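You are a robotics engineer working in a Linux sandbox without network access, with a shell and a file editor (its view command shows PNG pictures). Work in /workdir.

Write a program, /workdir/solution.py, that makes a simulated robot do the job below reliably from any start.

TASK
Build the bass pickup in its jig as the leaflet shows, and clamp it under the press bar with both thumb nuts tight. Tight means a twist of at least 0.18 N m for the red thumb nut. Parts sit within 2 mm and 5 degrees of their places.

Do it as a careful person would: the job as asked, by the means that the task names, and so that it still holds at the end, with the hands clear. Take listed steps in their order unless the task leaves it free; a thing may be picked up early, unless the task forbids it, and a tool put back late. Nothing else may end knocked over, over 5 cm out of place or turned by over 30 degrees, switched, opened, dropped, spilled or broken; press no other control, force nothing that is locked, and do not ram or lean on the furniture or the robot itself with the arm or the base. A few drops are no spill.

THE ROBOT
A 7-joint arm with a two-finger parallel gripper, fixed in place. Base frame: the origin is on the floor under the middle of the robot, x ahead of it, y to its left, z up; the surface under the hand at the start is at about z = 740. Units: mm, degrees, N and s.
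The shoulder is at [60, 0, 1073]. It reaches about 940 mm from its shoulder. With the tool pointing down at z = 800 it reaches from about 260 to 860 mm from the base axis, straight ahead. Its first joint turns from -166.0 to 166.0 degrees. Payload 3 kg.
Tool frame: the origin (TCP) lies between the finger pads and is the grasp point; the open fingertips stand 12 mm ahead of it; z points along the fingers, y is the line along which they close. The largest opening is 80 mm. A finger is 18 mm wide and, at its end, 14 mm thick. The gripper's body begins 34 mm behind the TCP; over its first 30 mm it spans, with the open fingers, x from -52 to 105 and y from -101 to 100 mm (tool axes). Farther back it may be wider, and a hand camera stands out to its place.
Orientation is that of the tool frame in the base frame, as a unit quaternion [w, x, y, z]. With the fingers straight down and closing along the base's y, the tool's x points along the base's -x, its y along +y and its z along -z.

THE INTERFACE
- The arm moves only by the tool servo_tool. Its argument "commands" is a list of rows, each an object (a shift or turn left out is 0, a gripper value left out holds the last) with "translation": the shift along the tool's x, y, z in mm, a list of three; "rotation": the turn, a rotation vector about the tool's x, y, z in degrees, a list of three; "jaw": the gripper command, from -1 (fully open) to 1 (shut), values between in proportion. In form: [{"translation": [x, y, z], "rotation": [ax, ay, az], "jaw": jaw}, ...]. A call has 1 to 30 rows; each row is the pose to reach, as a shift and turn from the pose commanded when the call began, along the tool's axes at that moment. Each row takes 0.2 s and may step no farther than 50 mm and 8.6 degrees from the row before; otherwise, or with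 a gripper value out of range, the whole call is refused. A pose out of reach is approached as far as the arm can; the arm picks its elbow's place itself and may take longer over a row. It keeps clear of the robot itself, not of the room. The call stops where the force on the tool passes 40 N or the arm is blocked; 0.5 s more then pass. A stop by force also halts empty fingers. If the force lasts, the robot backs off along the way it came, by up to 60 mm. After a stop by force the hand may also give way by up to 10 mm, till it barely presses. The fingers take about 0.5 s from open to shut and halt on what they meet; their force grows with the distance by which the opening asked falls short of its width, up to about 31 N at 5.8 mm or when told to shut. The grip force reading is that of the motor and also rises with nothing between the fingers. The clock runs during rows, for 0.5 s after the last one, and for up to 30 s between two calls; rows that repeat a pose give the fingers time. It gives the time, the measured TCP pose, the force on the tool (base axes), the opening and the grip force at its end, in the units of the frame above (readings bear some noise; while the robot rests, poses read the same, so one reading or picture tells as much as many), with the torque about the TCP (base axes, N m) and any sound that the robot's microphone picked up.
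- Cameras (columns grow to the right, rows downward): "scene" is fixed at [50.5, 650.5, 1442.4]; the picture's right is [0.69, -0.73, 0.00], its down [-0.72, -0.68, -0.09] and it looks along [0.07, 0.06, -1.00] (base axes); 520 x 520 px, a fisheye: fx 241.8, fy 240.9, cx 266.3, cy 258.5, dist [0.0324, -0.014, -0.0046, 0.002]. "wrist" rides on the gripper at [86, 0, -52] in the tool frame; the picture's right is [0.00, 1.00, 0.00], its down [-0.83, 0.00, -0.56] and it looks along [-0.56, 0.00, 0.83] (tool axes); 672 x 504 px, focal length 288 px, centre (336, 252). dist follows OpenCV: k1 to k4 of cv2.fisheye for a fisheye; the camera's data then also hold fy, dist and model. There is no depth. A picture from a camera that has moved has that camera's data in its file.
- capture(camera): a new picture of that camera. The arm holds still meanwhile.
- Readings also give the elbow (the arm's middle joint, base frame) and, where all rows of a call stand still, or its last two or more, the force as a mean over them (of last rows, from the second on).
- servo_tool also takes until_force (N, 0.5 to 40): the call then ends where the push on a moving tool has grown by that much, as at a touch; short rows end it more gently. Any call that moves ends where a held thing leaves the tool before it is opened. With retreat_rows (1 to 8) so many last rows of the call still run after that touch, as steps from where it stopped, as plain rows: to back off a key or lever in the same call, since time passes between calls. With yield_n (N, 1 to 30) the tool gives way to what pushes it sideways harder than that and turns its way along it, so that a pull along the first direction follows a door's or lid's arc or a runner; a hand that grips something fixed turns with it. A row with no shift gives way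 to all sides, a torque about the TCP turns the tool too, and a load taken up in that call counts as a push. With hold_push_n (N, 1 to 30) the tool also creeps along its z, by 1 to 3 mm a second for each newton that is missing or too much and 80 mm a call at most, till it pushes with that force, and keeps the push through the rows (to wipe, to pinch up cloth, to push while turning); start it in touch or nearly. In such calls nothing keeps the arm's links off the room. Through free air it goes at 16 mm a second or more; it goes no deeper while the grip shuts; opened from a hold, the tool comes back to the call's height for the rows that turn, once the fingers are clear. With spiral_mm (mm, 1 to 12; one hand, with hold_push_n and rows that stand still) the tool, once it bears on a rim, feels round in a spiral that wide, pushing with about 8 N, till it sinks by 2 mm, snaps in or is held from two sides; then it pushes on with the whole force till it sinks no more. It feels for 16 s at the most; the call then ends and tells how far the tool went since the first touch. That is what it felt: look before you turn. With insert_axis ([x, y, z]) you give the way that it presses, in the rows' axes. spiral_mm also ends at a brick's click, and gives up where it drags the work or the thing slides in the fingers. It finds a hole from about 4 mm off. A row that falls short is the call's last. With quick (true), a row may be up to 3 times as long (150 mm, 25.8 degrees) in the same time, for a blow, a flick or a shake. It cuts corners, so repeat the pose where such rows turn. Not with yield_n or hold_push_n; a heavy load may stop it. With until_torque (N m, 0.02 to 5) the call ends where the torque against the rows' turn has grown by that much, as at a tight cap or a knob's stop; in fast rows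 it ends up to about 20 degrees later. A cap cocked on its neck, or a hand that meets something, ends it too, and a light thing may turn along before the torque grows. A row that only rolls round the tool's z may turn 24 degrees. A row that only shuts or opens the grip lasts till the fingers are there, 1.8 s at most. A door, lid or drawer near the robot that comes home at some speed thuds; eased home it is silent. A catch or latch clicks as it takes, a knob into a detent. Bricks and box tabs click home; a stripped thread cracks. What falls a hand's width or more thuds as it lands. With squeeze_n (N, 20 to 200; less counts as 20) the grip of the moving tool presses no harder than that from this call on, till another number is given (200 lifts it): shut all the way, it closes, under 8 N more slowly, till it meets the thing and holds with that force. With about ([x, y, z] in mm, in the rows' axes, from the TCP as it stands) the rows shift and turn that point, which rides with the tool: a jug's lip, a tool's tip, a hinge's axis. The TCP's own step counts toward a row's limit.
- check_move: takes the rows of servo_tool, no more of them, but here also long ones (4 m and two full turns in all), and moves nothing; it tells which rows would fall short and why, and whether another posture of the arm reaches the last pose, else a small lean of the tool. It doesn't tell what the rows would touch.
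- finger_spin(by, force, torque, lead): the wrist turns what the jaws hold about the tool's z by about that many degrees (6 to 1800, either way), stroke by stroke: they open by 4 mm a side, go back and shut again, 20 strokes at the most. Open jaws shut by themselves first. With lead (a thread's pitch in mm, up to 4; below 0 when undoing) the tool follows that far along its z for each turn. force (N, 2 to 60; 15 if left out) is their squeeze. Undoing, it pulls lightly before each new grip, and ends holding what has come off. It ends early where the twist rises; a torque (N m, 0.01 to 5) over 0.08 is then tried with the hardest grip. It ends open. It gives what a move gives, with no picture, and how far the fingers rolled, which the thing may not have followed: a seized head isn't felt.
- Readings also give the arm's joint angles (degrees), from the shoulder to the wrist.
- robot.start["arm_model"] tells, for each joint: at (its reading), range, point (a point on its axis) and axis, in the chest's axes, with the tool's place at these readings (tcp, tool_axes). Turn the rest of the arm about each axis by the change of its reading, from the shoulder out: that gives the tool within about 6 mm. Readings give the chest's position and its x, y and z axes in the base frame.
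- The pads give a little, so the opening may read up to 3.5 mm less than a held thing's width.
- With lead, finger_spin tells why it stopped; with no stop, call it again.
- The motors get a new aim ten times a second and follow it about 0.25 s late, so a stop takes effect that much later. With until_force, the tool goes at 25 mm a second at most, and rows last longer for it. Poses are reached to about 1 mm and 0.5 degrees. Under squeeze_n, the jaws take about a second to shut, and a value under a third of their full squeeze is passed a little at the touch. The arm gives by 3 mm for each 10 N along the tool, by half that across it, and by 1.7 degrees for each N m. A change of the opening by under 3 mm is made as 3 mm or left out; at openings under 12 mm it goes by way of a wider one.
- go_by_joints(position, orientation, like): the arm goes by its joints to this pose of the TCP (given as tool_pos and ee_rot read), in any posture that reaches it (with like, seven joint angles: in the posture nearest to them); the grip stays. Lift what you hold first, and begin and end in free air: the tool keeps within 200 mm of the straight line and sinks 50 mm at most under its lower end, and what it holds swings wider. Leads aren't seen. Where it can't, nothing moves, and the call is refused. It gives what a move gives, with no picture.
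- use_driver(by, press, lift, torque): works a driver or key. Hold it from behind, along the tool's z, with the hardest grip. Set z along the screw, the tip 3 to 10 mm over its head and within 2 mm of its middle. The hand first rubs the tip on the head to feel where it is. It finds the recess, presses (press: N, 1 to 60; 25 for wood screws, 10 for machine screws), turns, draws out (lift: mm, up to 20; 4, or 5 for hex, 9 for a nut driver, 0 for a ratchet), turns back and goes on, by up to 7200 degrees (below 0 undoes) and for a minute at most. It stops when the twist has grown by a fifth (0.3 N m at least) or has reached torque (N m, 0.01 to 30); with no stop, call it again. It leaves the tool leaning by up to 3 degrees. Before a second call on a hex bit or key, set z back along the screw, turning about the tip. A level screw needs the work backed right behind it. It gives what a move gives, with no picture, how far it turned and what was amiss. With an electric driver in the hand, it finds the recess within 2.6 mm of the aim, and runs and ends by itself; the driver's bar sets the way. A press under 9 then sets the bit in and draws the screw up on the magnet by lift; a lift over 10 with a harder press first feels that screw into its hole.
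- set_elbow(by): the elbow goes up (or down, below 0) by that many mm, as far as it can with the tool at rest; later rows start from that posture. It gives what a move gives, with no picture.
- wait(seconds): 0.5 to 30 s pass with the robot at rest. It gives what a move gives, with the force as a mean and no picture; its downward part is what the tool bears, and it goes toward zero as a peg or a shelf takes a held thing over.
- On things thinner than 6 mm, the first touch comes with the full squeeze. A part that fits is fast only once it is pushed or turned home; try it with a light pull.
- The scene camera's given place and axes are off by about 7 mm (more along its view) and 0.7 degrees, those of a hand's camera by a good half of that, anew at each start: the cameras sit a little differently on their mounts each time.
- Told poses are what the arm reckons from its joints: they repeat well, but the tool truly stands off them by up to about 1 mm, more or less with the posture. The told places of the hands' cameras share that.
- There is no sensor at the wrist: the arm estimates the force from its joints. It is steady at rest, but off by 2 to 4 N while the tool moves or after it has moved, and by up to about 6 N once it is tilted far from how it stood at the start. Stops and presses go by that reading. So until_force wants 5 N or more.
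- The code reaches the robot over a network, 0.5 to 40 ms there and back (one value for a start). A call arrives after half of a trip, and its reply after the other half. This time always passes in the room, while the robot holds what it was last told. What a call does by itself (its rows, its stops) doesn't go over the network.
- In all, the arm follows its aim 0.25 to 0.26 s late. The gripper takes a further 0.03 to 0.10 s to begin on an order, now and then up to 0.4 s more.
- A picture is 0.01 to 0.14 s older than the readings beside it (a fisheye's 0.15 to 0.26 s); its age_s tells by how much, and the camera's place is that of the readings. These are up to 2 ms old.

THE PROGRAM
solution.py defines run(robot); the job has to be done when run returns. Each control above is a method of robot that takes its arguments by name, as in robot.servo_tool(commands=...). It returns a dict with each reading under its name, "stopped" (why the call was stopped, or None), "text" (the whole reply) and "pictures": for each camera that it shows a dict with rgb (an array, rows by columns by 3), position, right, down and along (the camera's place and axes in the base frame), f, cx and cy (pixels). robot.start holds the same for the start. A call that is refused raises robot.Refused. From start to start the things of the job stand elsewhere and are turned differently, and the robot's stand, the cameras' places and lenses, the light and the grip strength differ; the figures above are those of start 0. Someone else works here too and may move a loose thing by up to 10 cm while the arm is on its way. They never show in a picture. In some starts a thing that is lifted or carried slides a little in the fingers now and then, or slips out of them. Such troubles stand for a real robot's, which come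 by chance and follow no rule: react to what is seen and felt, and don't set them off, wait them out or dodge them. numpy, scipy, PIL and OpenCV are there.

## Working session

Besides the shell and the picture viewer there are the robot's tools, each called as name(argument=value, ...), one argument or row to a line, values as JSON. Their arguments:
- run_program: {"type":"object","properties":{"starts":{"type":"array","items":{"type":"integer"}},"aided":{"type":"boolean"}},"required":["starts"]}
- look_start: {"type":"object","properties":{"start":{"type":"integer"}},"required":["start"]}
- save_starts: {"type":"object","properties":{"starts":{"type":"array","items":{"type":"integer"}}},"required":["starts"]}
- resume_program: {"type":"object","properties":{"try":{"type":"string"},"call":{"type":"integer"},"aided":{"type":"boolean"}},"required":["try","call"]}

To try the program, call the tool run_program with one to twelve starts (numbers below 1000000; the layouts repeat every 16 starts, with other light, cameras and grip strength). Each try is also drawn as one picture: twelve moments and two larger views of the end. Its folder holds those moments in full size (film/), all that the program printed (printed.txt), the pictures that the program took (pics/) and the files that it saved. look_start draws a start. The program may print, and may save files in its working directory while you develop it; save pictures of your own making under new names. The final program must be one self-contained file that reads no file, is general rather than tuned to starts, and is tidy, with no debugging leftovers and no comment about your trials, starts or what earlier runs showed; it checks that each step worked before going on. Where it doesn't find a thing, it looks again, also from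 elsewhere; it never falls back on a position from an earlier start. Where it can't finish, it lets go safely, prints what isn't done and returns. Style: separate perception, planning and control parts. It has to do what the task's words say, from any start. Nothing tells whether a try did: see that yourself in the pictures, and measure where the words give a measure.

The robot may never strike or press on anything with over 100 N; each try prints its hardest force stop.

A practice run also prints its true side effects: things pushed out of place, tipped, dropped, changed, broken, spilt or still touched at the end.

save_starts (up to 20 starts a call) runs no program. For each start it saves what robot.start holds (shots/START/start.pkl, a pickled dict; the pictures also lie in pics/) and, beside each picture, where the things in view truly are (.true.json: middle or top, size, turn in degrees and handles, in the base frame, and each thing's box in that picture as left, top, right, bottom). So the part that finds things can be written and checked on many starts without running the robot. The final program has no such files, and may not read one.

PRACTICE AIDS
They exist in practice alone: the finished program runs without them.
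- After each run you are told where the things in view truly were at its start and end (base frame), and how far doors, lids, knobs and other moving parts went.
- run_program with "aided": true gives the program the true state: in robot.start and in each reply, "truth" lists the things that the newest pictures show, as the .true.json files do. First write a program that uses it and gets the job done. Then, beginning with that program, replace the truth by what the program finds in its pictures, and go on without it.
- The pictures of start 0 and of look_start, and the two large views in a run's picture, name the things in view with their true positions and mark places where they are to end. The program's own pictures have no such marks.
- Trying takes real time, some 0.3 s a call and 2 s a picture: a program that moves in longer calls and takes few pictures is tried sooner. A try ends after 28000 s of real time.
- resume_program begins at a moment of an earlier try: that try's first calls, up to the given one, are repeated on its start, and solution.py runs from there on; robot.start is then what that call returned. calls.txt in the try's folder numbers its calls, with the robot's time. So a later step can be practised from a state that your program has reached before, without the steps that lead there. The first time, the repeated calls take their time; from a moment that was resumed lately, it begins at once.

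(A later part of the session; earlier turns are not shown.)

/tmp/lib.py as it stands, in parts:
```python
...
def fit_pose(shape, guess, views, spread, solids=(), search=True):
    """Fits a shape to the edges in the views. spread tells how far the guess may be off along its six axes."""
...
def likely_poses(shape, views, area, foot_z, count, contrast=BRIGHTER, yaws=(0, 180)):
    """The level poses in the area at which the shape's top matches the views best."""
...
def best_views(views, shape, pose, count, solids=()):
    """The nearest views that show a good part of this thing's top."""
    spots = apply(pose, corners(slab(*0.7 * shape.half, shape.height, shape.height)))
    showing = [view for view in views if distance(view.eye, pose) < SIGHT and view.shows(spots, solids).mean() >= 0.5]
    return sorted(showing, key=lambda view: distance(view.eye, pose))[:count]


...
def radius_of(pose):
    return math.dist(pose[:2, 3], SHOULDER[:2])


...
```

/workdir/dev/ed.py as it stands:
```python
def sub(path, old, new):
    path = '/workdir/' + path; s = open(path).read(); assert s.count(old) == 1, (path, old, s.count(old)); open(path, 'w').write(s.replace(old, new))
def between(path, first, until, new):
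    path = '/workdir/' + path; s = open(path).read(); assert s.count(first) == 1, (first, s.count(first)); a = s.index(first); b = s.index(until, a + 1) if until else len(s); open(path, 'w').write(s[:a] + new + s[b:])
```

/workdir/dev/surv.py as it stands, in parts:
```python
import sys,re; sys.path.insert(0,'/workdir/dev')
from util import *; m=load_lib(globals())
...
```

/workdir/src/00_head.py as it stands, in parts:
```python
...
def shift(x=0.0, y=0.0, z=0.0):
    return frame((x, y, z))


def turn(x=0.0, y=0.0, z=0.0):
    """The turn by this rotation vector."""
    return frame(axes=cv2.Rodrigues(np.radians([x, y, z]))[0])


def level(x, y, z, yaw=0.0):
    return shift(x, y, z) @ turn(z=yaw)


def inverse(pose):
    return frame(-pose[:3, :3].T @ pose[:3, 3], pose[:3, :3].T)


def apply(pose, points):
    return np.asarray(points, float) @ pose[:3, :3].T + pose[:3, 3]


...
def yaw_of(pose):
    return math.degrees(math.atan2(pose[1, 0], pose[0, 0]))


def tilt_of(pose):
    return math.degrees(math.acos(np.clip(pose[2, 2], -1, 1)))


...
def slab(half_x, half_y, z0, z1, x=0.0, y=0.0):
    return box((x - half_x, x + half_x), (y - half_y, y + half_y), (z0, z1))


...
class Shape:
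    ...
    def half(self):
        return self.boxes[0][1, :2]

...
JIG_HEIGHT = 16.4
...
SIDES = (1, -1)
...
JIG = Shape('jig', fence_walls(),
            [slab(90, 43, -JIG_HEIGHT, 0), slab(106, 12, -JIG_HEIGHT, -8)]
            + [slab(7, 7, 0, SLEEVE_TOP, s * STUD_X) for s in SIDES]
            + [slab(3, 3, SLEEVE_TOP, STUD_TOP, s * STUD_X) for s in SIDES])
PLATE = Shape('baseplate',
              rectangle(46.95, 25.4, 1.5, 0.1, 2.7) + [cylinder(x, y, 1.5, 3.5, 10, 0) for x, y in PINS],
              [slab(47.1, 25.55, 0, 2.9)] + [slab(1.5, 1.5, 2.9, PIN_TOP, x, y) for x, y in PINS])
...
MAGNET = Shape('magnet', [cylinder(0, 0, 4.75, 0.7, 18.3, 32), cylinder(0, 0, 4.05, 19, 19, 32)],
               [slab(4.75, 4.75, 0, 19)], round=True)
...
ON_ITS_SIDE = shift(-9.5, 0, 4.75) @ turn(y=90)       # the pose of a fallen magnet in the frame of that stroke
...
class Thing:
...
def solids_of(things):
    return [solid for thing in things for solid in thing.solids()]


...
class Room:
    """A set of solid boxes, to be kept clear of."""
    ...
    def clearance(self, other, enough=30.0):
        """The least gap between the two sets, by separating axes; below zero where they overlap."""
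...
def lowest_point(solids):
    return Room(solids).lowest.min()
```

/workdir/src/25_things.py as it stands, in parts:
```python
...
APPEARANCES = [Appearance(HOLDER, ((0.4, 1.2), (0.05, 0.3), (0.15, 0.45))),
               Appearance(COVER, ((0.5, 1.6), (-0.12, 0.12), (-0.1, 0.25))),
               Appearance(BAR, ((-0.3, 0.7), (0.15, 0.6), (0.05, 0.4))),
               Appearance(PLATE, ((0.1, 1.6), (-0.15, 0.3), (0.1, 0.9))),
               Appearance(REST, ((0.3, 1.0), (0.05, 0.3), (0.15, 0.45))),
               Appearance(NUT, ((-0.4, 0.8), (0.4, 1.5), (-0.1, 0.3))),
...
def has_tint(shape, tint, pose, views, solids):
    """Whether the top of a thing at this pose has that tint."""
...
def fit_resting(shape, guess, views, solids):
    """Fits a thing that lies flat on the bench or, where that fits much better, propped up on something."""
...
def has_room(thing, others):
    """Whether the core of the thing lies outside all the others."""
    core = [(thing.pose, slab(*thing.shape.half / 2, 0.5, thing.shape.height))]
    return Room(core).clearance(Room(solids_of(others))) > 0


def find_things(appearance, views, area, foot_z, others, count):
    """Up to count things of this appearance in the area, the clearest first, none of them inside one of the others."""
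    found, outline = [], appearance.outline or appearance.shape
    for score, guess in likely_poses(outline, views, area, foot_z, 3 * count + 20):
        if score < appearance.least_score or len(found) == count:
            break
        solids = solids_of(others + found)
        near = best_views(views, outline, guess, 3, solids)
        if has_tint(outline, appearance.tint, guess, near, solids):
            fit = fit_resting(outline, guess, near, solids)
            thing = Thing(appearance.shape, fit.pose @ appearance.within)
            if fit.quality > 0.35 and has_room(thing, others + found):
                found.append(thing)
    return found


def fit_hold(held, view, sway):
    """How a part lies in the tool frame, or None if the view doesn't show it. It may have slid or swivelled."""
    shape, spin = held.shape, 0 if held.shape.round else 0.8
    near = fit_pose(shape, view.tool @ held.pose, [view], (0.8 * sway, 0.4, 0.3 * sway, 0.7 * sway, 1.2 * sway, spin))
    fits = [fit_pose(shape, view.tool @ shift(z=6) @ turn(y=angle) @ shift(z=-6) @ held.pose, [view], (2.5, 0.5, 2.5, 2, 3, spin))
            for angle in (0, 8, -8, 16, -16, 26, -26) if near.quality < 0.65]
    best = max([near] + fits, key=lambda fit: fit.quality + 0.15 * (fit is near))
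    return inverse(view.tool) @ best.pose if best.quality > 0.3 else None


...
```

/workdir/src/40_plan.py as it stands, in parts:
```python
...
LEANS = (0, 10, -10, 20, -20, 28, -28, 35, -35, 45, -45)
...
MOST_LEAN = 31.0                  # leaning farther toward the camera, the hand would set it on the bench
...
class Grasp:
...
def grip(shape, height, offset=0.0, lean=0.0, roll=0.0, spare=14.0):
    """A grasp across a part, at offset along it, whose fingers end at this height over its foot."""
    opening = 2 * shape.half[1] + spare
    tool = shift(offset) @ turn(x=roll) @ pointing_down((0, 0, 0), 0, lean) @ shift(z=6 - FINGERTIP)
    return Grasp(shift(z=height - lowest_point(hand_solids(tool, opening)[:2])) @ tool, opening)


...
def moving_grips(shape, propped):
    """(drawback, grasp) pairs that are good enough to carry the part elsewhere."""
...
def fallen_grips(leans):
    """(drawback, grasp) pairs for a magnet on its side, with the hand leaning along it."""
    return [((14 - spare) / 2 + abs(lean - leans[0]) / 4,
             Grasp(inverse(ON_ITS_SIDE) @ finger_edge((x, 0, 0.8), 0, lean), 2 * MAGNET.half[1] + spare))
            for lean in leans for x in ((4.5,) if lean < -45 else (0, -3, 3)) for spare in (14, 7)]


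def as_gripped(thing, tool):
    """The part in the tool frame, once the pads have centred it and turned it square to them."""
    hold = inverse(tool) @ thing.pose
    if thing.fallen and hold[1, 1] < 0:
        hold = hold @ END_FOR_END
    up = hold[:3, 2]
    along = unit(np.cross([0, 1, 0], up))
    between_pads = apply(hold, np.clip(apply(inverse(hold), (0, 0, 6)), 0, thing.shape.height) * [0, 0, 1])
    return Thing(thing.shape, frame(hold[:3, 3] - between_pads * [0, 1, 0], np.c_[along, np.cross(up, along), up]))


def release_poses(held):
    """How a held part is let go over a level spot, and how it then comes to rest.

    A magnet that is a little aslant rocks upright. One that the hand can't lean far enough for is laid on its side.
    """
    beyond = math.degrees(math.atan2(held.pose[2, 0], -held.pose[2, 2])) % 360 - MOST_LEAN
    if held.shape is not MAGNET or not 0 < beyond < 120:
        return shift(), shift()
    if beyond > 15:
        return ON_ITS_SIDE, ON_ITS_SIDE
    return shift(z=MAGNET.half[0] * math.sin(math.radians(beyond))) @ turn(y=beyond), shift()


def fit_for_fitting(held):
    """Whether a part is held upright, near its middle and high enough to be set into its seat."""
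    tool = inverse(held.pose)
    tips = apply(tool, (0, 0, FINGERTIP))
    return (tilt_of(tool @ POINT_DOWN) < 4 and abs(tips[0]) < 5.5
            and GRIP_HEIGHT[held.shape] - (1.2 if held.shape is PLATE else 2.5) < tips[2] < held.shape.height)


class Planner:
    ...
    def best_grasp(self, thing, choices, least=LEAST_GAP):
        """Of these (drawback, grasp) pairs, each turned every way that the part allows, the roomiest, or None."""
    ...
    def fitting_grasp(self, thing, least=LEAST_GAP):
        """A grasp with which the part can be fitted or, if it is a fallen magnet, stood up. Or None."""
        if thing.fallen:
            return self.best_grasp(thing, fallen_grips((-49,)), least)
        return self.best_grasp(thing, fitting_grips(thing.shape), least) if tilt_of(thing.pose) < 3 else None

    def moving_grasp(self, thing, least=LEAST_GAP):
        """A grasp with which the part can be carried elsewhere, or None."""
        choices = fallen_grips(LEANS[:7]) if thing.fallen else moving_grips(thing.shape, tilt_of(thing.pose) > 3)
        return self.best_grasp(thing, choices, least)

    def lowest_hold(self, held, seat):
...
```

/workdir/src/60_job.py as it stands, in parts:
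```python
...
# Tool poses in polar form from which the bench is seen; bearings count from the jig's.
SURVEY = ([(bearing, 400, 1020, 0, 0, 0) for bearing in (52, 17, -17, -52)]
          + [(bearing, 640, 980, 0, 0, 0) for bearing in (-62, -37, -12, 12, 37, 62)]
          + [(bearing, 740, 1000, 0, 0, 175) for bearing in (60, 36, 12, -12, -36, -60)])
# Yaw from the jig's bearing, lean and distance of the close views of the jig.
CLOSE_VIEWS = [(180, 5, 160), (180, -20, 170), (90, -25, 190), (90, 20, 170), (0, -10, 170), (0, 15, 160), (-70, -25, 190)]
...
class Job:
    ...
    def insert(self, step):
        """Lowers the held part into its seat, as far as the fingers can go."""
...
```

View /workdir/view/a.png

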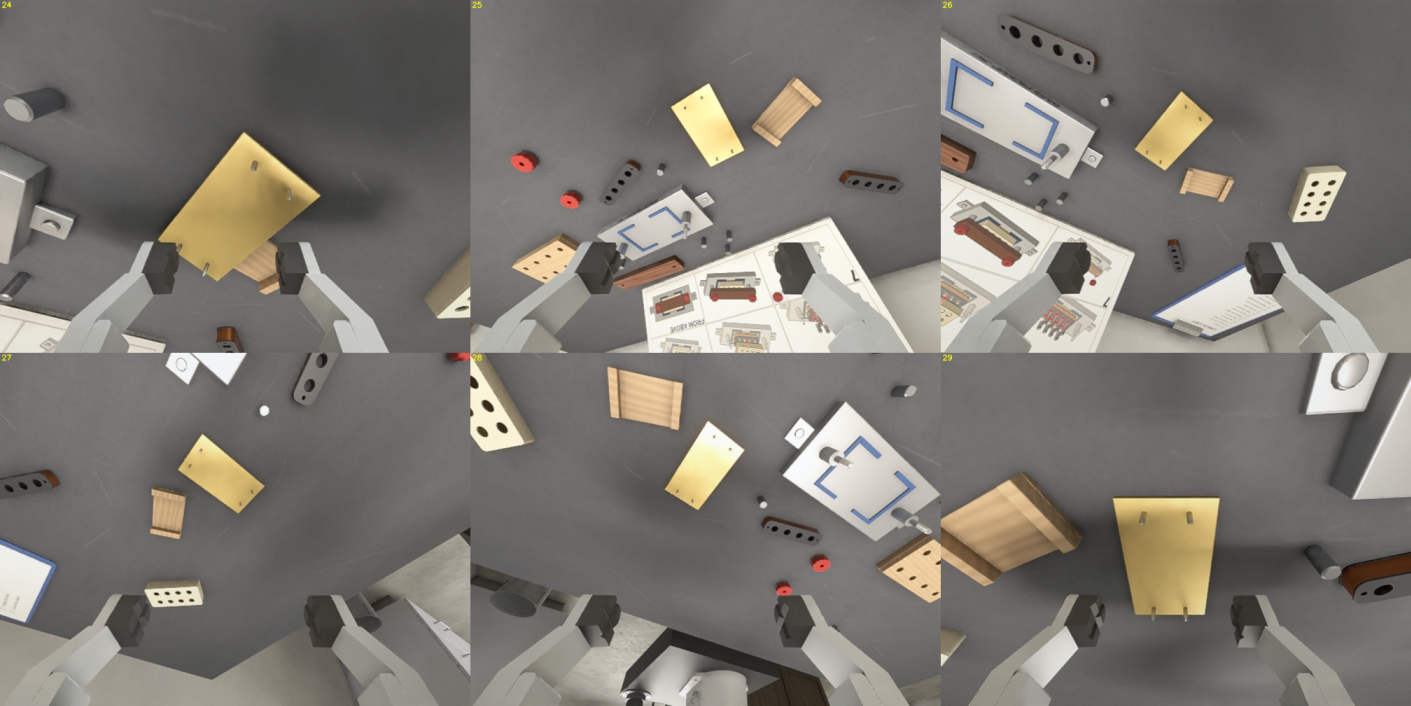

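```bash
cd /workdir; cat > /tmp/e6.py <<'E'
import sys; sys.path.insert(0,'/workdir/dev')
from ed import *
H='src/00_head.py'; P='src/40_plan.py'; J='src/60_job.py'; T='src/25_things.py'
sub(H,"slab(106, 12, -JIG_HEIGHT, -8)","slab(110, 12, -JIG_HEIGHT, -8)")
between(J,"SURVEY = (","# Yaw from","""SURVEY = ([(bearing, 370, 1010, 0, 0, 0) for bearing in (54, 27, 0, -27, -54)]
          + [(bearing, 695, 980, 0, 0, 0) for bearing in (-62, -37, -12, 12, 37, 62)]
          + [(bearing, 740, 1000, 0, -12, 175) for bearing in (60, 36, 12, -12, -36, -60)])
""")
between(T,"        if has_tint(outline, appearance.tint","def fit_hold",'''        plain_to_see = score > appearance.least_score + 0.27          # glare can wash the tint out
        if len(near) > 1 and radius_of(guess) > 300 and (plain_to_see or has_tint(outline, appearance.tint, guess, near, solids)):
            fit = fit_resting(outline, guess, near, solids)
            thing = Thing(appearance.shape, fit.pose @ appearance.within)
            if fit.quality > 0.35 and has_room(thing, others + found):
                found.append(thing)
    return found


def find_stray(shape, views, area, table_z, others):
    """A part that has come to rest on other things rather than on the bench, or None."""
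    solids, fits = solids_of(others), []
    for appearance, height in itertools.product([a for a in APPEARANCES if a.shape is shape], range(5, 58, 6)):
        for _, guess in likely_poses(appearance.outline or shape, views, area, table_z + height, 12 if shape.round else 3):
            thing = Thing(shape, guess @ appearance.within)
            near = best_views(views, shape, thing.pose, 4, solids)
            if len(near) > 1 and -8 < Room(thing.solids()).clearance(Room(solids)) < 8:
                spread = (2, 1.5, 1.5, 5, 4, 0) if thing.fallen else (1.5, 1.5, 2.5, 5, 4, 0 if shape.round else 2)
                fits.append(fit_pose(shape, thing.pose, near, spread, solids))
    for fit in sorted(fits, key=lambda fit: -fit.quality):
        thing = Thing(shape, fit.pose)
        resting = -0.45 * shape.height - 3 < Room(thing.solids()[:1]).clearance(Room(solids_of(t for t in others if t.shape is not JIG) + Thing(JIG, others[0].pose).solids()[:2])) < 30
        if fit.quality > 0.45 and resting:
            return thing
    return None


''')
between(P,"def release_poses(held):","def fit_for_fitting",'''def release_poses(held):
    """How a held part is let go over a level spot, and how it then comes to rest.

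    A part that is a little aslant settles by itself. A magnet that the hand can't lean far enough for is laid down.
    """
    beyond = math.degrees(math.atan2(held.pose[2, 0], -held.pose[2, 2])) % 360 - MOST_LEAN
    aslant = shift()
    if held.shape is MAGNET and 15 < beyond < 120:
        return ON_ITS_SIDE, ON_ITS_SIDE
    if held.shape is MAGNET and 0 < beyond <= 15:
        aslant = turn(y=beyond)
    if held.shape is PLATE:
        aslant = turn(x=-math.degrees(math.asin(held.pose[1, 2])))
    return shift(z=-lowest_point(Thing(held.shape, aslant).solids())) @ aslant, shift()


''')
sub(P,"def as_gripped(thing, tool):",'''def upright_grips(thing, table_z):
    """(drawback, grasp) pairs for a propped-up part with the hand upright, where its raised edge is still on the pad."""
    shape, flat = thing.shape, level(*thing.pose[:2, 3], table_z, yaw_of(thing.pose))
    grips = [(2 + abs(x) / 8 + (14 - spare) / 2, grip(shape, 0.6, x, spare=spare))
             for x in np.linspace(-1, 1, 9) * max(0, shape.half[0] - 12) for spare in (14, 7)]
    return [(drawback, Grasp(inverse(thing.pose) @ flat @ grasp.tool, grasp.opening)) for drawback, grasp in grips
            if apply(thing.pose, [(grasp.tool[0, 3], side * shape.half[1], 0) for side in SIDES])[:, 2].max() < table_z + 17]


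def as_gripped(thing, tool):''')
sub(P,"""        choices = fallen_grips(LEANS[:7]) if thing.fallen else moving_grips(thing.shape, tilt_of(thing.pose) > 3)
        return self.best_grasp(thing, choices, least)
""","""        if thing.fallen:
            return self.best_grasp(thing, fallen_grips(LEANS[:7]), least)
        if tilt_of(thing.pose) > 3:
            return self.best_grasp(thing, moving_grips(thing.shape, True) + upright_grips(thing, self.table_z), least)
        return self.best_grasp(thing, moving_grips(thing.shape, False), least)
""")
E
python3 /tmp/e6.py; grep -n "def best_grasp" -A16 src/40_plan.py
```

```text
126:    def best_grasp(self, thing, choices, least=LEAST_GAP):
127-        """Of these (drawback, grasp) pairs, each turned every way that the part allows, the roomiest, or None."""
128-        ways = [shift(), END_FOR_END] if thing.fallen else [turn(z=yaw) for yaw in range(0, 360, 15 if thing.shape.round else 180)]
129-        best, best_merit = None, -math.inf
130-        for drawback, grasp in sorted(choices, key=lambda choice: choice[0]):
131-            if best_merit >= ROOMY - drawback - 1:
132-                break
133-            for tool in (way @ grasp.tool for way in ways):
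134-                leeway = self.leeway(thing.pose @ tool, grasp.opening)
135-                merit = leeway - drawback - abs(to_polar(thing.pose @ tool)[5] - 70) / 150
136-                if leeway >= least and merit > best_merit:
137-                    best, best_merit = Grasp(tool, grasp.opening), merit
138-        return best
139-
140-    def fitting_grasp(self, thing, least=LEAST_GAP):
141-        """A grasp with which the part can be fitted or, if it is a fallen magnet, stood up. Or None."""
142-        if thing.fallen:
```

```bash
cd /workdir; ls; wc -l src/*.py; cat src/00_head.py
```

```text
dev
pics
runs
shots
solution.py
src
start0
view
  307 src/00_head.py
  205 src/10_fit.py
  155 src/20_find.py
  154 src/25_things.py
   83 src/30_reach.py
  284 src/40_plan.py
  111 src/50_arm.py
  407 src/60_job.py
 1706 total
"""Builds a bass pickup in its jig and clamps it under the press bar.

Order of work (from the leaflet): baseplate, two coils, eight rod magnets, cover, press bar, two thumb nuts.
The file has five parts: geometry and shapes, perception, planning, control, and the job itself.
Lengths are in mm, angles in degrees; a pose is a 4 x 4 matrix in the base frame unless said otherwise.
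"""
import functools
import heapq
import itertools
import math
from dataclasses import dataclass, field

import cv2
import numpy as np
from scipy import ndimage
from scipy.spatial.transform import Rotation


# ======================================================================================================================
# Geometry and shapes
# ======================================================================================================================

def frame(position=(0, 0, 0), axes=None):
    pose = np.eye(4)
    pose[:3, 3] = position
    if axes is not None:
        pose[:3, :3] = axes
    return pose


def shift(x=0.0, y=0.0, z=0.0):
    return frame((x, y, z))


def turn(x=0.0, y=0.0, z=0.0):
    """The turn by this rotation vector."""
    return frame(axes=cv2.Rodrigues(np.radians([x, y, z]))[0])


def level(x, y, z, yaw=0.0):
    return shift(x, y, z) @ turn(z=yaw)


def inverse(pose):
    return frame(-pose[:3, :3].T @ pose[:3, 3], pose[:3, :3].T)


def apply(pose, points):
    return np.asarray(points, float) @ pose[:3, :3].T + pose[:3, 3]


def nudged(pose, step):
    """The pose shifted by step[:3] and turned by step[3:] along its own axes."""
    return pose @ shift(*step[:3]) @ turn(*step[3:])


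def step_between(a, b):
    """The step for which nudged(a, step) is b."""
    local = inverse(a) @ b
    return np.r_[local[:3, 3], np.degrees(Rotation.from_matrix(local[:3, :3]).as_rotvec())]


def distance(a, b):
    return float(np.linalg.norm(a[:3, 3] - b[:3, 3]))


def yaw_of(pose):
    return math.degrees(math.atan2(pose[1, 0], pose[0, 0]))


def tilt_of(pose):
    return math.degrees(math.acos(np.clip(pose[2, 2], -1, 1)))


def wrap(angle, period=360.0):
    return (angle + period / 2) % period - period / 2


def facing_like(pose, other):
    """The pose, or the same turned end for end, whichever is nearer to the other."""
    return pose if pose[:3, 0] @ other[:3, 0] >= 0 else pose @ turn(z=180)


def heading(angle):
    return np.array([math.cos(math.radians(angle)), math.sin(math.radians(angle)), 0.0])


def unit(vectors):
    return vectors / np.maximum(np.linalg.norm(vectors, axis=-1, keepdims=True), 1e-9)


def box(x, y, z):
    """A box as its two opposite corners, from three (from, to) pairs."""
    return np.sort(np.array([x, y, z], float), axis=1).T


def slab(half_x, half_y, z0, z1, x=0.0, y=0.0):
    return box((x - half_x, x + half_x), (y - half_y, y + half_y), (z0, z1))


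def corners(a_box):
    return np.array(list(itertools.product(*a_box.T)))


BRIGHTER, DARKER, BLUER, UNKNOWN = (0.58, 0.58, 0.58), (-0.58, -0.58, -0.58), (-1, 0, 0), (0, 0, 0)


@dataclass
class Wall:
    """Sample points of an upright wall. Its upper and lower borders show as edges in a picture."""
    xy: np.ndarray
    outward: np.ndarray
    z0: float
    z1: float
    contrast: tuple = UNKNOWN     # how the colour inside differs from that outside
    crease: bool = True           # whether the border between two visible faces shows
    capped: bool = False          # whether another wall stands for its upper border
    circle: tuple = None          # (x, y, radius) of a round wall


def straight(a, b, z0, z1, pitch=4.0, **options):
    """A flat wall from a to b whose outside lies on the right."""
    a, b = np.array(a, float), np.array(b, float)
    count = max(2, round(np.linalg.norm(b - a) / pitch))
    along = unit(b - a)
    xy = a + (b - a) * (np.arange(count)[:, None] + 0.5) / count
    return Wall(xy, np.tile([along[1], -along[0]], (count, 1)), z0, z1, **options)


def rectangle(half_x, half_y, trim, z0, z1, pitch=4.0, **options):
    x, y = half_x - trim, half_y - trim
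    sides = [((-x, -half_y), (x, -half_y)), ((half_x, -y), (half_x, y)),
             ((x, half_y), (-x, half_y)), ((-half_x, y), (-half_x, -y))]
    return [straight(a, b, z0, z1, min(pitch, math.dist(a, b) / 6), **options) for a, b in sides]


def cylinder(x, y, radius, z0, z1, count=24, **options):
    outward = np.array([heading(360 * k / count)[:2] for k in range(count)]).reshape(-1, 2)
    return Wall([x, y] + radius * outward, outward, z0, z1, circle=(x, y, radius), **options)


def hole(x, y, radius, z, count=12):
    rim = cylinder(x, y, radius, z, z, count)
    return Wall(rim.xy, -rim.outward, z, z, BRIGHTER)


@dataclass(eq=False)
class Shape:
    """What a kind of thing looks like and the room it takes. Its origin is the middle of its foot."""
    name: str
    walls: list
    boxes: list
    round: bool = False
    roughness: float = 0.0        # how far the true outline strays from the walls

    @property
    def half(self):
        return self.boxes[0][1, :2]

    @property
    def height(self):
        return self.boxes[0][1, 2]


TABLE_Z = 740.0
JIG_HEIGHT = 16.4
ROW_Y = 11.2                      # the two coils lie this far to each side of the middle
BORE_X = (-28.5, -9.5, 9.5, 28.5)
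PIN_X = 38.5
PIN_TOP = 12.0
STUD_X = 68.0
SLEEVE_TOP = 22.1
STUD_TOP = 45.2
SIDES = (1, -1)
PINS = [(a * PIN_X, b * ROW_Y) for a in SIDES for b in SIDES]
BORES = [(x, b * ROW_Y) for b in SIDES for x in BORE_X]


def fence_walls():
    """The blue fence round the nest: two U-shaped halves."""
    x, y, thick, gap, trim = 47.45, 25.95, 4.85, 16.5, 1.2
    ring = [(gap, y + thick), (gap, y), (x, y), (x, -y), (gap, -y), (gap, -y - thick),
            (x + thick, -y - thick), (x + thick, y + thick)]
    walls = []
    for side in SIDES:
        points = side * np.array(ring)
        for a, b in zip(points, np.roll(points, -1, axis=0)):
            inset = trim * unit(b - a)
            walls.append(straight(a + inset, b - inset, 0, 2.25, contrast=BLUER, crease=False))
    return walls


JIG = Shape('jig', fence_walls(),
            [slab(90, 43, -JIG_HEIGHT, 0), slab(110, 12, -JIG_HEIGHT, -8)]
            + [slab(7, 7, 0, SLEEVE_TOP, s * STUD_X) for s in SIDES]
            + [slab(3, 3, SLEEVE_TOP, STUD_TOP, s * STUD_X) for s in SIDES])
PLATE = Shape('baseplate',
              rectangle(46.95, 25.4, 1.5, 0.1, 2.7) + [cylinder(x, y, 1.5, 3.5, 10, 0) for x, y in PINS],
              [slab(47.1, 25.55, 0, 2.9)] + [slab(1.5, 1.5, 2.9, PIN_TOP, x, y) for x, y in PINS])
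COIL = Shape('coil',
             rectangle(43.4, 10.75, 6, 14, 14, 6) + [hole(x, 0, 4.95, 14, 18) for x in BORE_X]
             + [hole(s * PIN_X, 0, 1.8, 14, 8) for s in SIDES],
             [slab(43.4, 10.8, 0, 14)])
MAGNET = Shape('magnet', [cylinder(0, 0, 4.75, 0.7, 18.3, 32), cylinder(0, 0, 4.05, 19, 19, 32)],
               [slab(4.75, 4.75, 0, 19)], round=True)
# From afar a magnet shows as a bright dot on a dark stalk or, when it has fallen over, as a bright stroke.
STANDING_MAGNET = Shape('magnet',
                        [cylinder(0, 0, 4.55, 18.6, 18.6, 32, contrast=BRIGHTER),
                         cylinder(0, 0, 4.75, 0.5, 17.5, contrast=DARKER, crease=False, capped=True)],
                        MAGNET.boxes, round=True, roughness=0.1)
LYING_MAGNET = Shape('magnet', rectangle(9, 3.2, 0.5, 7, 7, contrast=BRIGHTER), [slab(9.5, 4.75, 0, 9.5)], roughness=0.8)
ON_ITS_SIDE = shift(-9.5, 0, 4.75) @ turn(y=90)       # the pose of a fallen magnet in the frame of that stroke
END_FOR_END = shift(z=19) @ turn(x=180)
COVER = Shape('cover',
              rectangle(46.15, 24.65, 5, 0, 16, 6) + [hole(x, y, 5.2, 16) for x, y in BORES],
              [slab(46.2, 24.7, 0, 16)])
BAR = Shape('press bar',
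            rectangle(81.95, 18, 5, 0, 12, 6) + [hole(s * STUD_X, 0, 3.6, 12, 16) for s in SIDES],
            [slab(82, 18, 0, 12)])
NUT = Shape('thumb nut', [cylinder(0, 0, 12.4, 5.3, 14.6, 48), hole(0, 0, 3.2, 15, 24)],
            [slab(13, 13, 0, 15)], round=True, roughness=0.3)
HOLDER = Shape('magnet holder',
               rectangle(72, 38, 4, 0, 16.5, 6) + [hole(x, s * 20, 5.2, 16.5) for x in (-54, -18, 18, 54) for s in SIDES],
               [slab(72, 38, 0, 17)])
REST = Shape('plate rest',
             [straight((-25 * s, -20 * s), (25 * s, -20 * s), 0, 3.5) for s in SIDES]
             + [straight(s * np.array(a), s * np.array(b), 0, 11, 3) for s in SIDES
                for a, b in (((34, -19), (34, 19)), ((27, -20), (33, -20)), ((33, 20), (27, 20)))],
             [slab(34, 20, 0, 3.5)] + [slab(4, 20, 0, 11, s * 30) for s in SIDES])
LEAFLET_SLOPE = turn(x=54)
LEAFLET_FOOT = Shape('leaflet', [straight((-210, 0), (210, 0), 1, 1, contrast=BRIGHTER)], [slab(210, 1, 0, 1)])
LEAFLET = Shape('leaflet',
                [straight(a, b, 0, 0, 8, contrast=BRIGHTER)
                 for a, b in itertools.pairwise([(-210, 200), (-210, 0), (210, 0), (210, 200)])],
                [box((-212, 212), (0, 330), (-150, 2))])
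PARTS = (PLATE, COIL, MAGNET, COVER, BAR, NUT)


@dataclass(eq=False)
class Thing:
    shape: Shape
    pose: np.ndarray

    def solids(self):
        return [(self.pose, a_box) for a_box in self.shape.boxes]

    @property
    def fallen(self):
        return tilt_of(self.pose) > 80


def solids_of(things):
    return [solid for thing in things for solid in thing.solids()]


@functools.lru_cache
def finger_boxes(opening):
    """The two fingers in the tool frame, in steps from their tips to the hand."""
    steps = [(9.0, 0, 14.3, -5, 12), (10, 6, 18, -13, -5), (10, 8, 23, -23, -13), (11, 8, 27, -46, -23)]
    return [box((-x, x), (side * (opening / 2 + y0), side * (opening / 2 + y1)), (z0, z1))
            for x, y0, y1, z0, z1 in steps for side in SIDES]


FINGERTIP = 12.0
HAND_BOXES = [box((-33, 33), (-102, 102), (-100, -34)), box((-52, 0), (-60, 60), (-100, -48)),
              box((30, 96), (-26, 26), (-100, -46)), box((30, 108), (-26, 26), (-100, -60)),
              box((-55, 55), (-55, 55), (-260, -100))]


class Room:
    """A set of solid boxes, to be kept clear of."""

    def __init__(self, solids):
        poses = np.array([pose for pose, _ in solids])
        boxes = np.array([a_box for _, a_box in solids])
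        self.axes = poses[:, :3, :3].transpose(0, 2, 1)
        self.middles = poses[:, :3, 3] + np.einsum('nij,nj->ni', poses[:, :3, :3], boxes.mean(1))
        self.halves = (boxes[:, 1] - boxes[:, 0]) / 2
        self.lowest = self.middles[:, 2] - (np.abs(self.axes[..., 2]) * self.halves).sum(1)

    def clearance(self, other, enough=30.0):
        """The least gap between the two sets, by separating axes; below zero where they overlap."""
        apart = other.middles[None] - self.middles[:, None]
        sizes = np.linalg.norm(self.halves, axis=1)[:, None] + np.linalg.norm(other.halves, axis=1)
        i, j = np.nonzero(np.linalg.norm(apart, axis=2) < sizes + enough)
        if not len(i):
            return enough
        a, b = self.axes[i], other.axes[j]
        crossed = np.cross(a[:, :, None], b[:, None]).reshape(-1, 9, 3)
        axes = unit(np.concatenate([a, b, crossed], axis=1))
        gaps = (np.abs(axes @ apart[i, j][..., None]) - np.abs(axes @ a.transpose(0, 2, 1)) @ self.halves[i][..., None]
                - np.abs(axes @ b.transpose(0, 2, 1)) @ other.halves[j][..., None])
        gaps[np.linalg.norm(axes, axis=2) < 0.5] = -np.inf
        return min(enough, float(gaps.max(1).min()))


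def hand_solids(tool, opening):
    return [(tool, part) for part in finger_boxes(opening) + HAND_BOXES]


def swept_hand(opening):
    """The boxes, in the tool frame, that the hand may fill at this or any smaller opening."""
    return [box(part[:, 0], (-part[1, 1], part[1, 1]), part[:, 2]) for part in finger_boxes(opening)[::2]] + HAND_BOXES


def lowest_point(solids):
    return Room(solids).lowest.min()
```

```bash
cd /workdir; cat src/25_things.py
```

```text
@dataclass
class Appearance:
    """One way in which a kind of thing shows from afar."""
    shape: Shape
    tint: tuple                   # ranges of its top's brightness, redness and yellowness, as log ratios to the bench
    outline: Shape = None         # what stands for it in the search, where that is not its own shape
    within: np.ndarray = field(default_factory=shift)   # its pose in the frame of that outline
    least_score: float = 0.25


STEEL = ((0.1, 1.6), (-0.1, 0.1), (-0.1, 0.12))
APPEARANCES = [Appearance(HOLDER, ((0.4, 1.2), (0.05, 0.3), (0.15, 0.45))),
               Appearance(COVER, ((0.5, 1.6), (-0.12, 0.12), (-0.1, 0.25))),
               Appearance(BAR, ((-0.3, 0.7), (0.15, 0.6), (0.05, 0.4))),
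               Appearance(PLATE, ((0.1, 1.6), (-0.15, 0.3), (0.1, 0.9))),
               Appearance(REST, ((0.3, 1.0), (0.05, 0.3), (0.15, 0.45))),
               Appearance(NUT, ((-0.4, 0.8), (0.4, 1.5), (-0.1, 0.3))),
               Appearance(COIL, ((-0.8, 0.4), (-0.1, 0.12), (-0.1, 0.12))),
               Appearance(MAGNET, STEEL, LYING_MAGNET, ON_ITS_SIDE, least_score=0.5),
               Appearance(MAGNET, STEEL, STANDING_MAGNET)]
STOCK = {HOLDER: 1, REST: 1, PLATE: 1, COIL: 2, MAGNET: 8, COVER: 1, BAR: 1, NUT: 2}
BENCH_AREA = np.array([[-100.0, -620.0], [1020.0, 940.0]])


def has_tint(shape, tint, pose, views, solids):
    """Whether the top of a thing at this pose has that tint."""
    samples = [found for found in (colours(shape, pose, view, solids) for view in views) if found]
    if not samples:
        return False
    red, green, blue = np.median([np.log(np.median(top, 0) + 10) - np.log(np.median(ring, 0) + 10)
                                  for top, ring in samples], axis=0)
    return all(low < value < high for value, (low, high) in zip(((red + green + blue) / 3, red - green, green - blue), tint))


def resting_spread(shape, pose, spread):
    """How far a thing at rest may be off along its six axes, if it may be off by spread along the bench."""
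    if tilt_of(pose) > 80:
        return 0.3, spread, spread, 3 * spread, 0, 0
    if tilt_of(pose) > 3:
        return spread, spread, 1, 1.5, 1, 0 if shape.round else spread
    return spread, spread, 0.3, 0, 0, 0 if shape.round else spread


def fit_resting(shape, guess, views, solids):
    """Fits a thing that lies flat on the bench or, where that fits much better, propped up on something."""
    flat = fit_pose(shape, guess, views, resting_spread(shape, guess, 1.5), solids)
    if shape.round or shape not in PARTS or flat.quality > 0.8:
        return flat
    fits = []
    for way in (heading(angle)[:2] for angle in range(0, 360, 45)):
        raised = guess @ shift(z=7) @ turn(*way * math.degrees(7 / (np.abs(way) @ shape.half[::-1])))
        fit = fit_pose(shape, raised, views, (2, 2, 2, 3, 2, 2), solids)
        heights = apply(fit.pose, corners(slab(*shape.half, 0, 0)))[:, 2] - guess[2, 3]
        if abs(heights.min()) < 2.5 and np.ptp(heights) > 8:
            fits.append(fit)
    best = max(fits, key=lambda fit: fit.quality, default=flat)
    return best if best.quality > flat.quality + 0.15 else flat


def has_room(thing, others):
    """Whether the core of the thing lies outside all the others."""
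    core = [(thing.pose, slab(*thing.shape.half / 2, 0.5, thing.shape.height))]
    return Room(core).clearance(Room(solids_of(others))) > 0


def find_things(appearance, views, area, foot_z, others, count):
    """Up to count things of this appearance in the area, the clearest first, none of them inside one of the others."""
    found, outline = [], appearance.outline or appearance.shape
    for score, guess in likely_poses(outline, views, area, foot_z, 3 * count + 20):
        if score < appearance.least_score or len(found) == count:
            break
        solids = solids_of(others + found)
        near = best_views(views, outline, guess, 3, solids)
        plain_to_see = score > appearance.least_score + 0.27          # glare can wash the tint out
        if len(near) > 1 and radius_of(guess) > 300 and (plain_to_see or has_tint(outline, appearance.tint, guess, near, solids)):
            fit = fit_resting(outline, guess, near, solids)
            thing = Thing(appearance.shape, fit.pose @ appearance.within)
            if fit.quality > 0.35 and has_room(thing, others + found):
                found.append(thing)
    return found


def find_stray(shape, views, area, table_z, others):
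    """A part that has come to rest on other things rather than on the bench, or None."""
    solids, fits = solids_of(others), []
    for appearance, height in itertools.product([a for a in APPEARANCES if a.shape is shape], range(5, 58, 6)):
        for _, guess in likely_poses(appearance.outline or shape, views, area, table_z + height, 12 if shape.round else 3):
            thing = Thing(shape, guess @ appearance.within)
            near = best_views(views, shape, thing.pose, 4, solids)
            if len(near) > 1 and -8 < Room(thing.solids()).clearance(Room(solids)) < 8:
                spread = (2, 1.5, 1.5, 5, 4, 0) if thing.fallen else (1.5, 1.5, 2.5, 5, 4, 0 if shape.round else 2)
                fits.append(fit_pose(shape, thing.pose, near, spread, solids))
    for fit in sorted(fits, key=lambda fit: -fit.quality):
        thing = Thing(shape, fit.pose)
        resting = -0.45 * shape.height - 3 < Room(thing.solids()[:1]).clearance(Room(solids_of(t for t in others if t.shape is not JIG) + Thing(JIG, others[0].pose).solids()[:2])) < 30
        if fit.quality > 0.45 and resting:
            return thing
    return None


def fit_hold(held, view, sway):
    """How a part lies in the tool frame, or None if the view doesn't show it. It may have slid or swivelled."""
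    shape, spin = held.shape, 0 if held.shape.round else 0.8
    near = fit_pose(shape, view.tool @ held.pose, [view], (0.8 * sway, 0.4, 0.3 * sway, 0.7 * sway, 1.2 * sway, spin))
    fits = [fit_pose(shape, view.tool @ shift(z=6) @ turn(y=angle) @ shift(z=-6) @ held.pose, [view], (2.5, 0.5, 2.5, 2, 3, spin))
            for angle in (0, 8, -8, 16, -16, 26, -26) if near.quality < 0.65]
    best = max([near] + fits, key=lambda fit: fit.quality + 0.15 * (fit is near))
    return inverse(view.tool) @ best.pose if best.quality > 0.3 else None


class Bench:
    """What is known of the things on the bench."""

    def __init__(self, jig, leaflet):
        self.jig = Thing(JIG, facing_like(jig, turn(z=bearing_of(jig) + 45)))
        self.table_z = jig[2, 3] - JIG_HEIGHT
        self.fixed, self.built, self.loose = [self.jig, leaflet], [], []

    def things(self, without=None):
        return [thing for thing in self.fixed + self.built + self.loose if thing is not without]

    def lying_about(self, shape):
        return [thing for thing in self.loose if thing.shape is shape]

    def missing(self, shape):
        return STOCK[shape] - sum(thing.shape is shape for thing in self.things())

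    def outline(self):
        """A polygon that is sure to lie on the bench, since things stand at all its corners."""
        feet = [apply(thing.pose, corners(thing.shape.boxes[0]))[:, :2] for thing in [self.jig] + self.loose]
        return cv2.convexHull(np.vstack(feet).astype(np.float32))

    def refit(self, thing, views, spread=2.0):
        """Sharpens a thing's pose from these views. Tells whether they show it there."""
        shape, solids = thing.shape, solids_of(self.things(thing))
        near = best_views(views, shape, thing.pose, 3, solids)
        fit = fit_pose(shape, thing.pose, near, resting_spread(shape, thing.pose, spread), solids)
        if fit.quality > 0.3:
            thing.pose = fit.pose
        return fit.quality > 0.3

    def update(self, views, area):
        """Finds the loose things in the area anew, as far as the views show it."""
        shown = [thing for thing in self.loose if np.all((thing.pose[:2, 3] > area[0]) & (thing.pose[:2, 3] < area[1]))
                 and best_views(views, thing.shape, thing.pose, 1)]
        self.loose = [thing for thing in self.loose if thing not in shown]
        for appearance in APPEARANCES:
            if self.missing(appearance.shape):
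                self.loose += find_things(appearance, views, area, self.table_z, self.things(), self.missing(appearance.shape))
        for thing in shown:
            if self.missing(thing.shape) and has_room(thing, self.things()) and self.refit(thing, views, 1.0):
                self.loose.append(thing)
```

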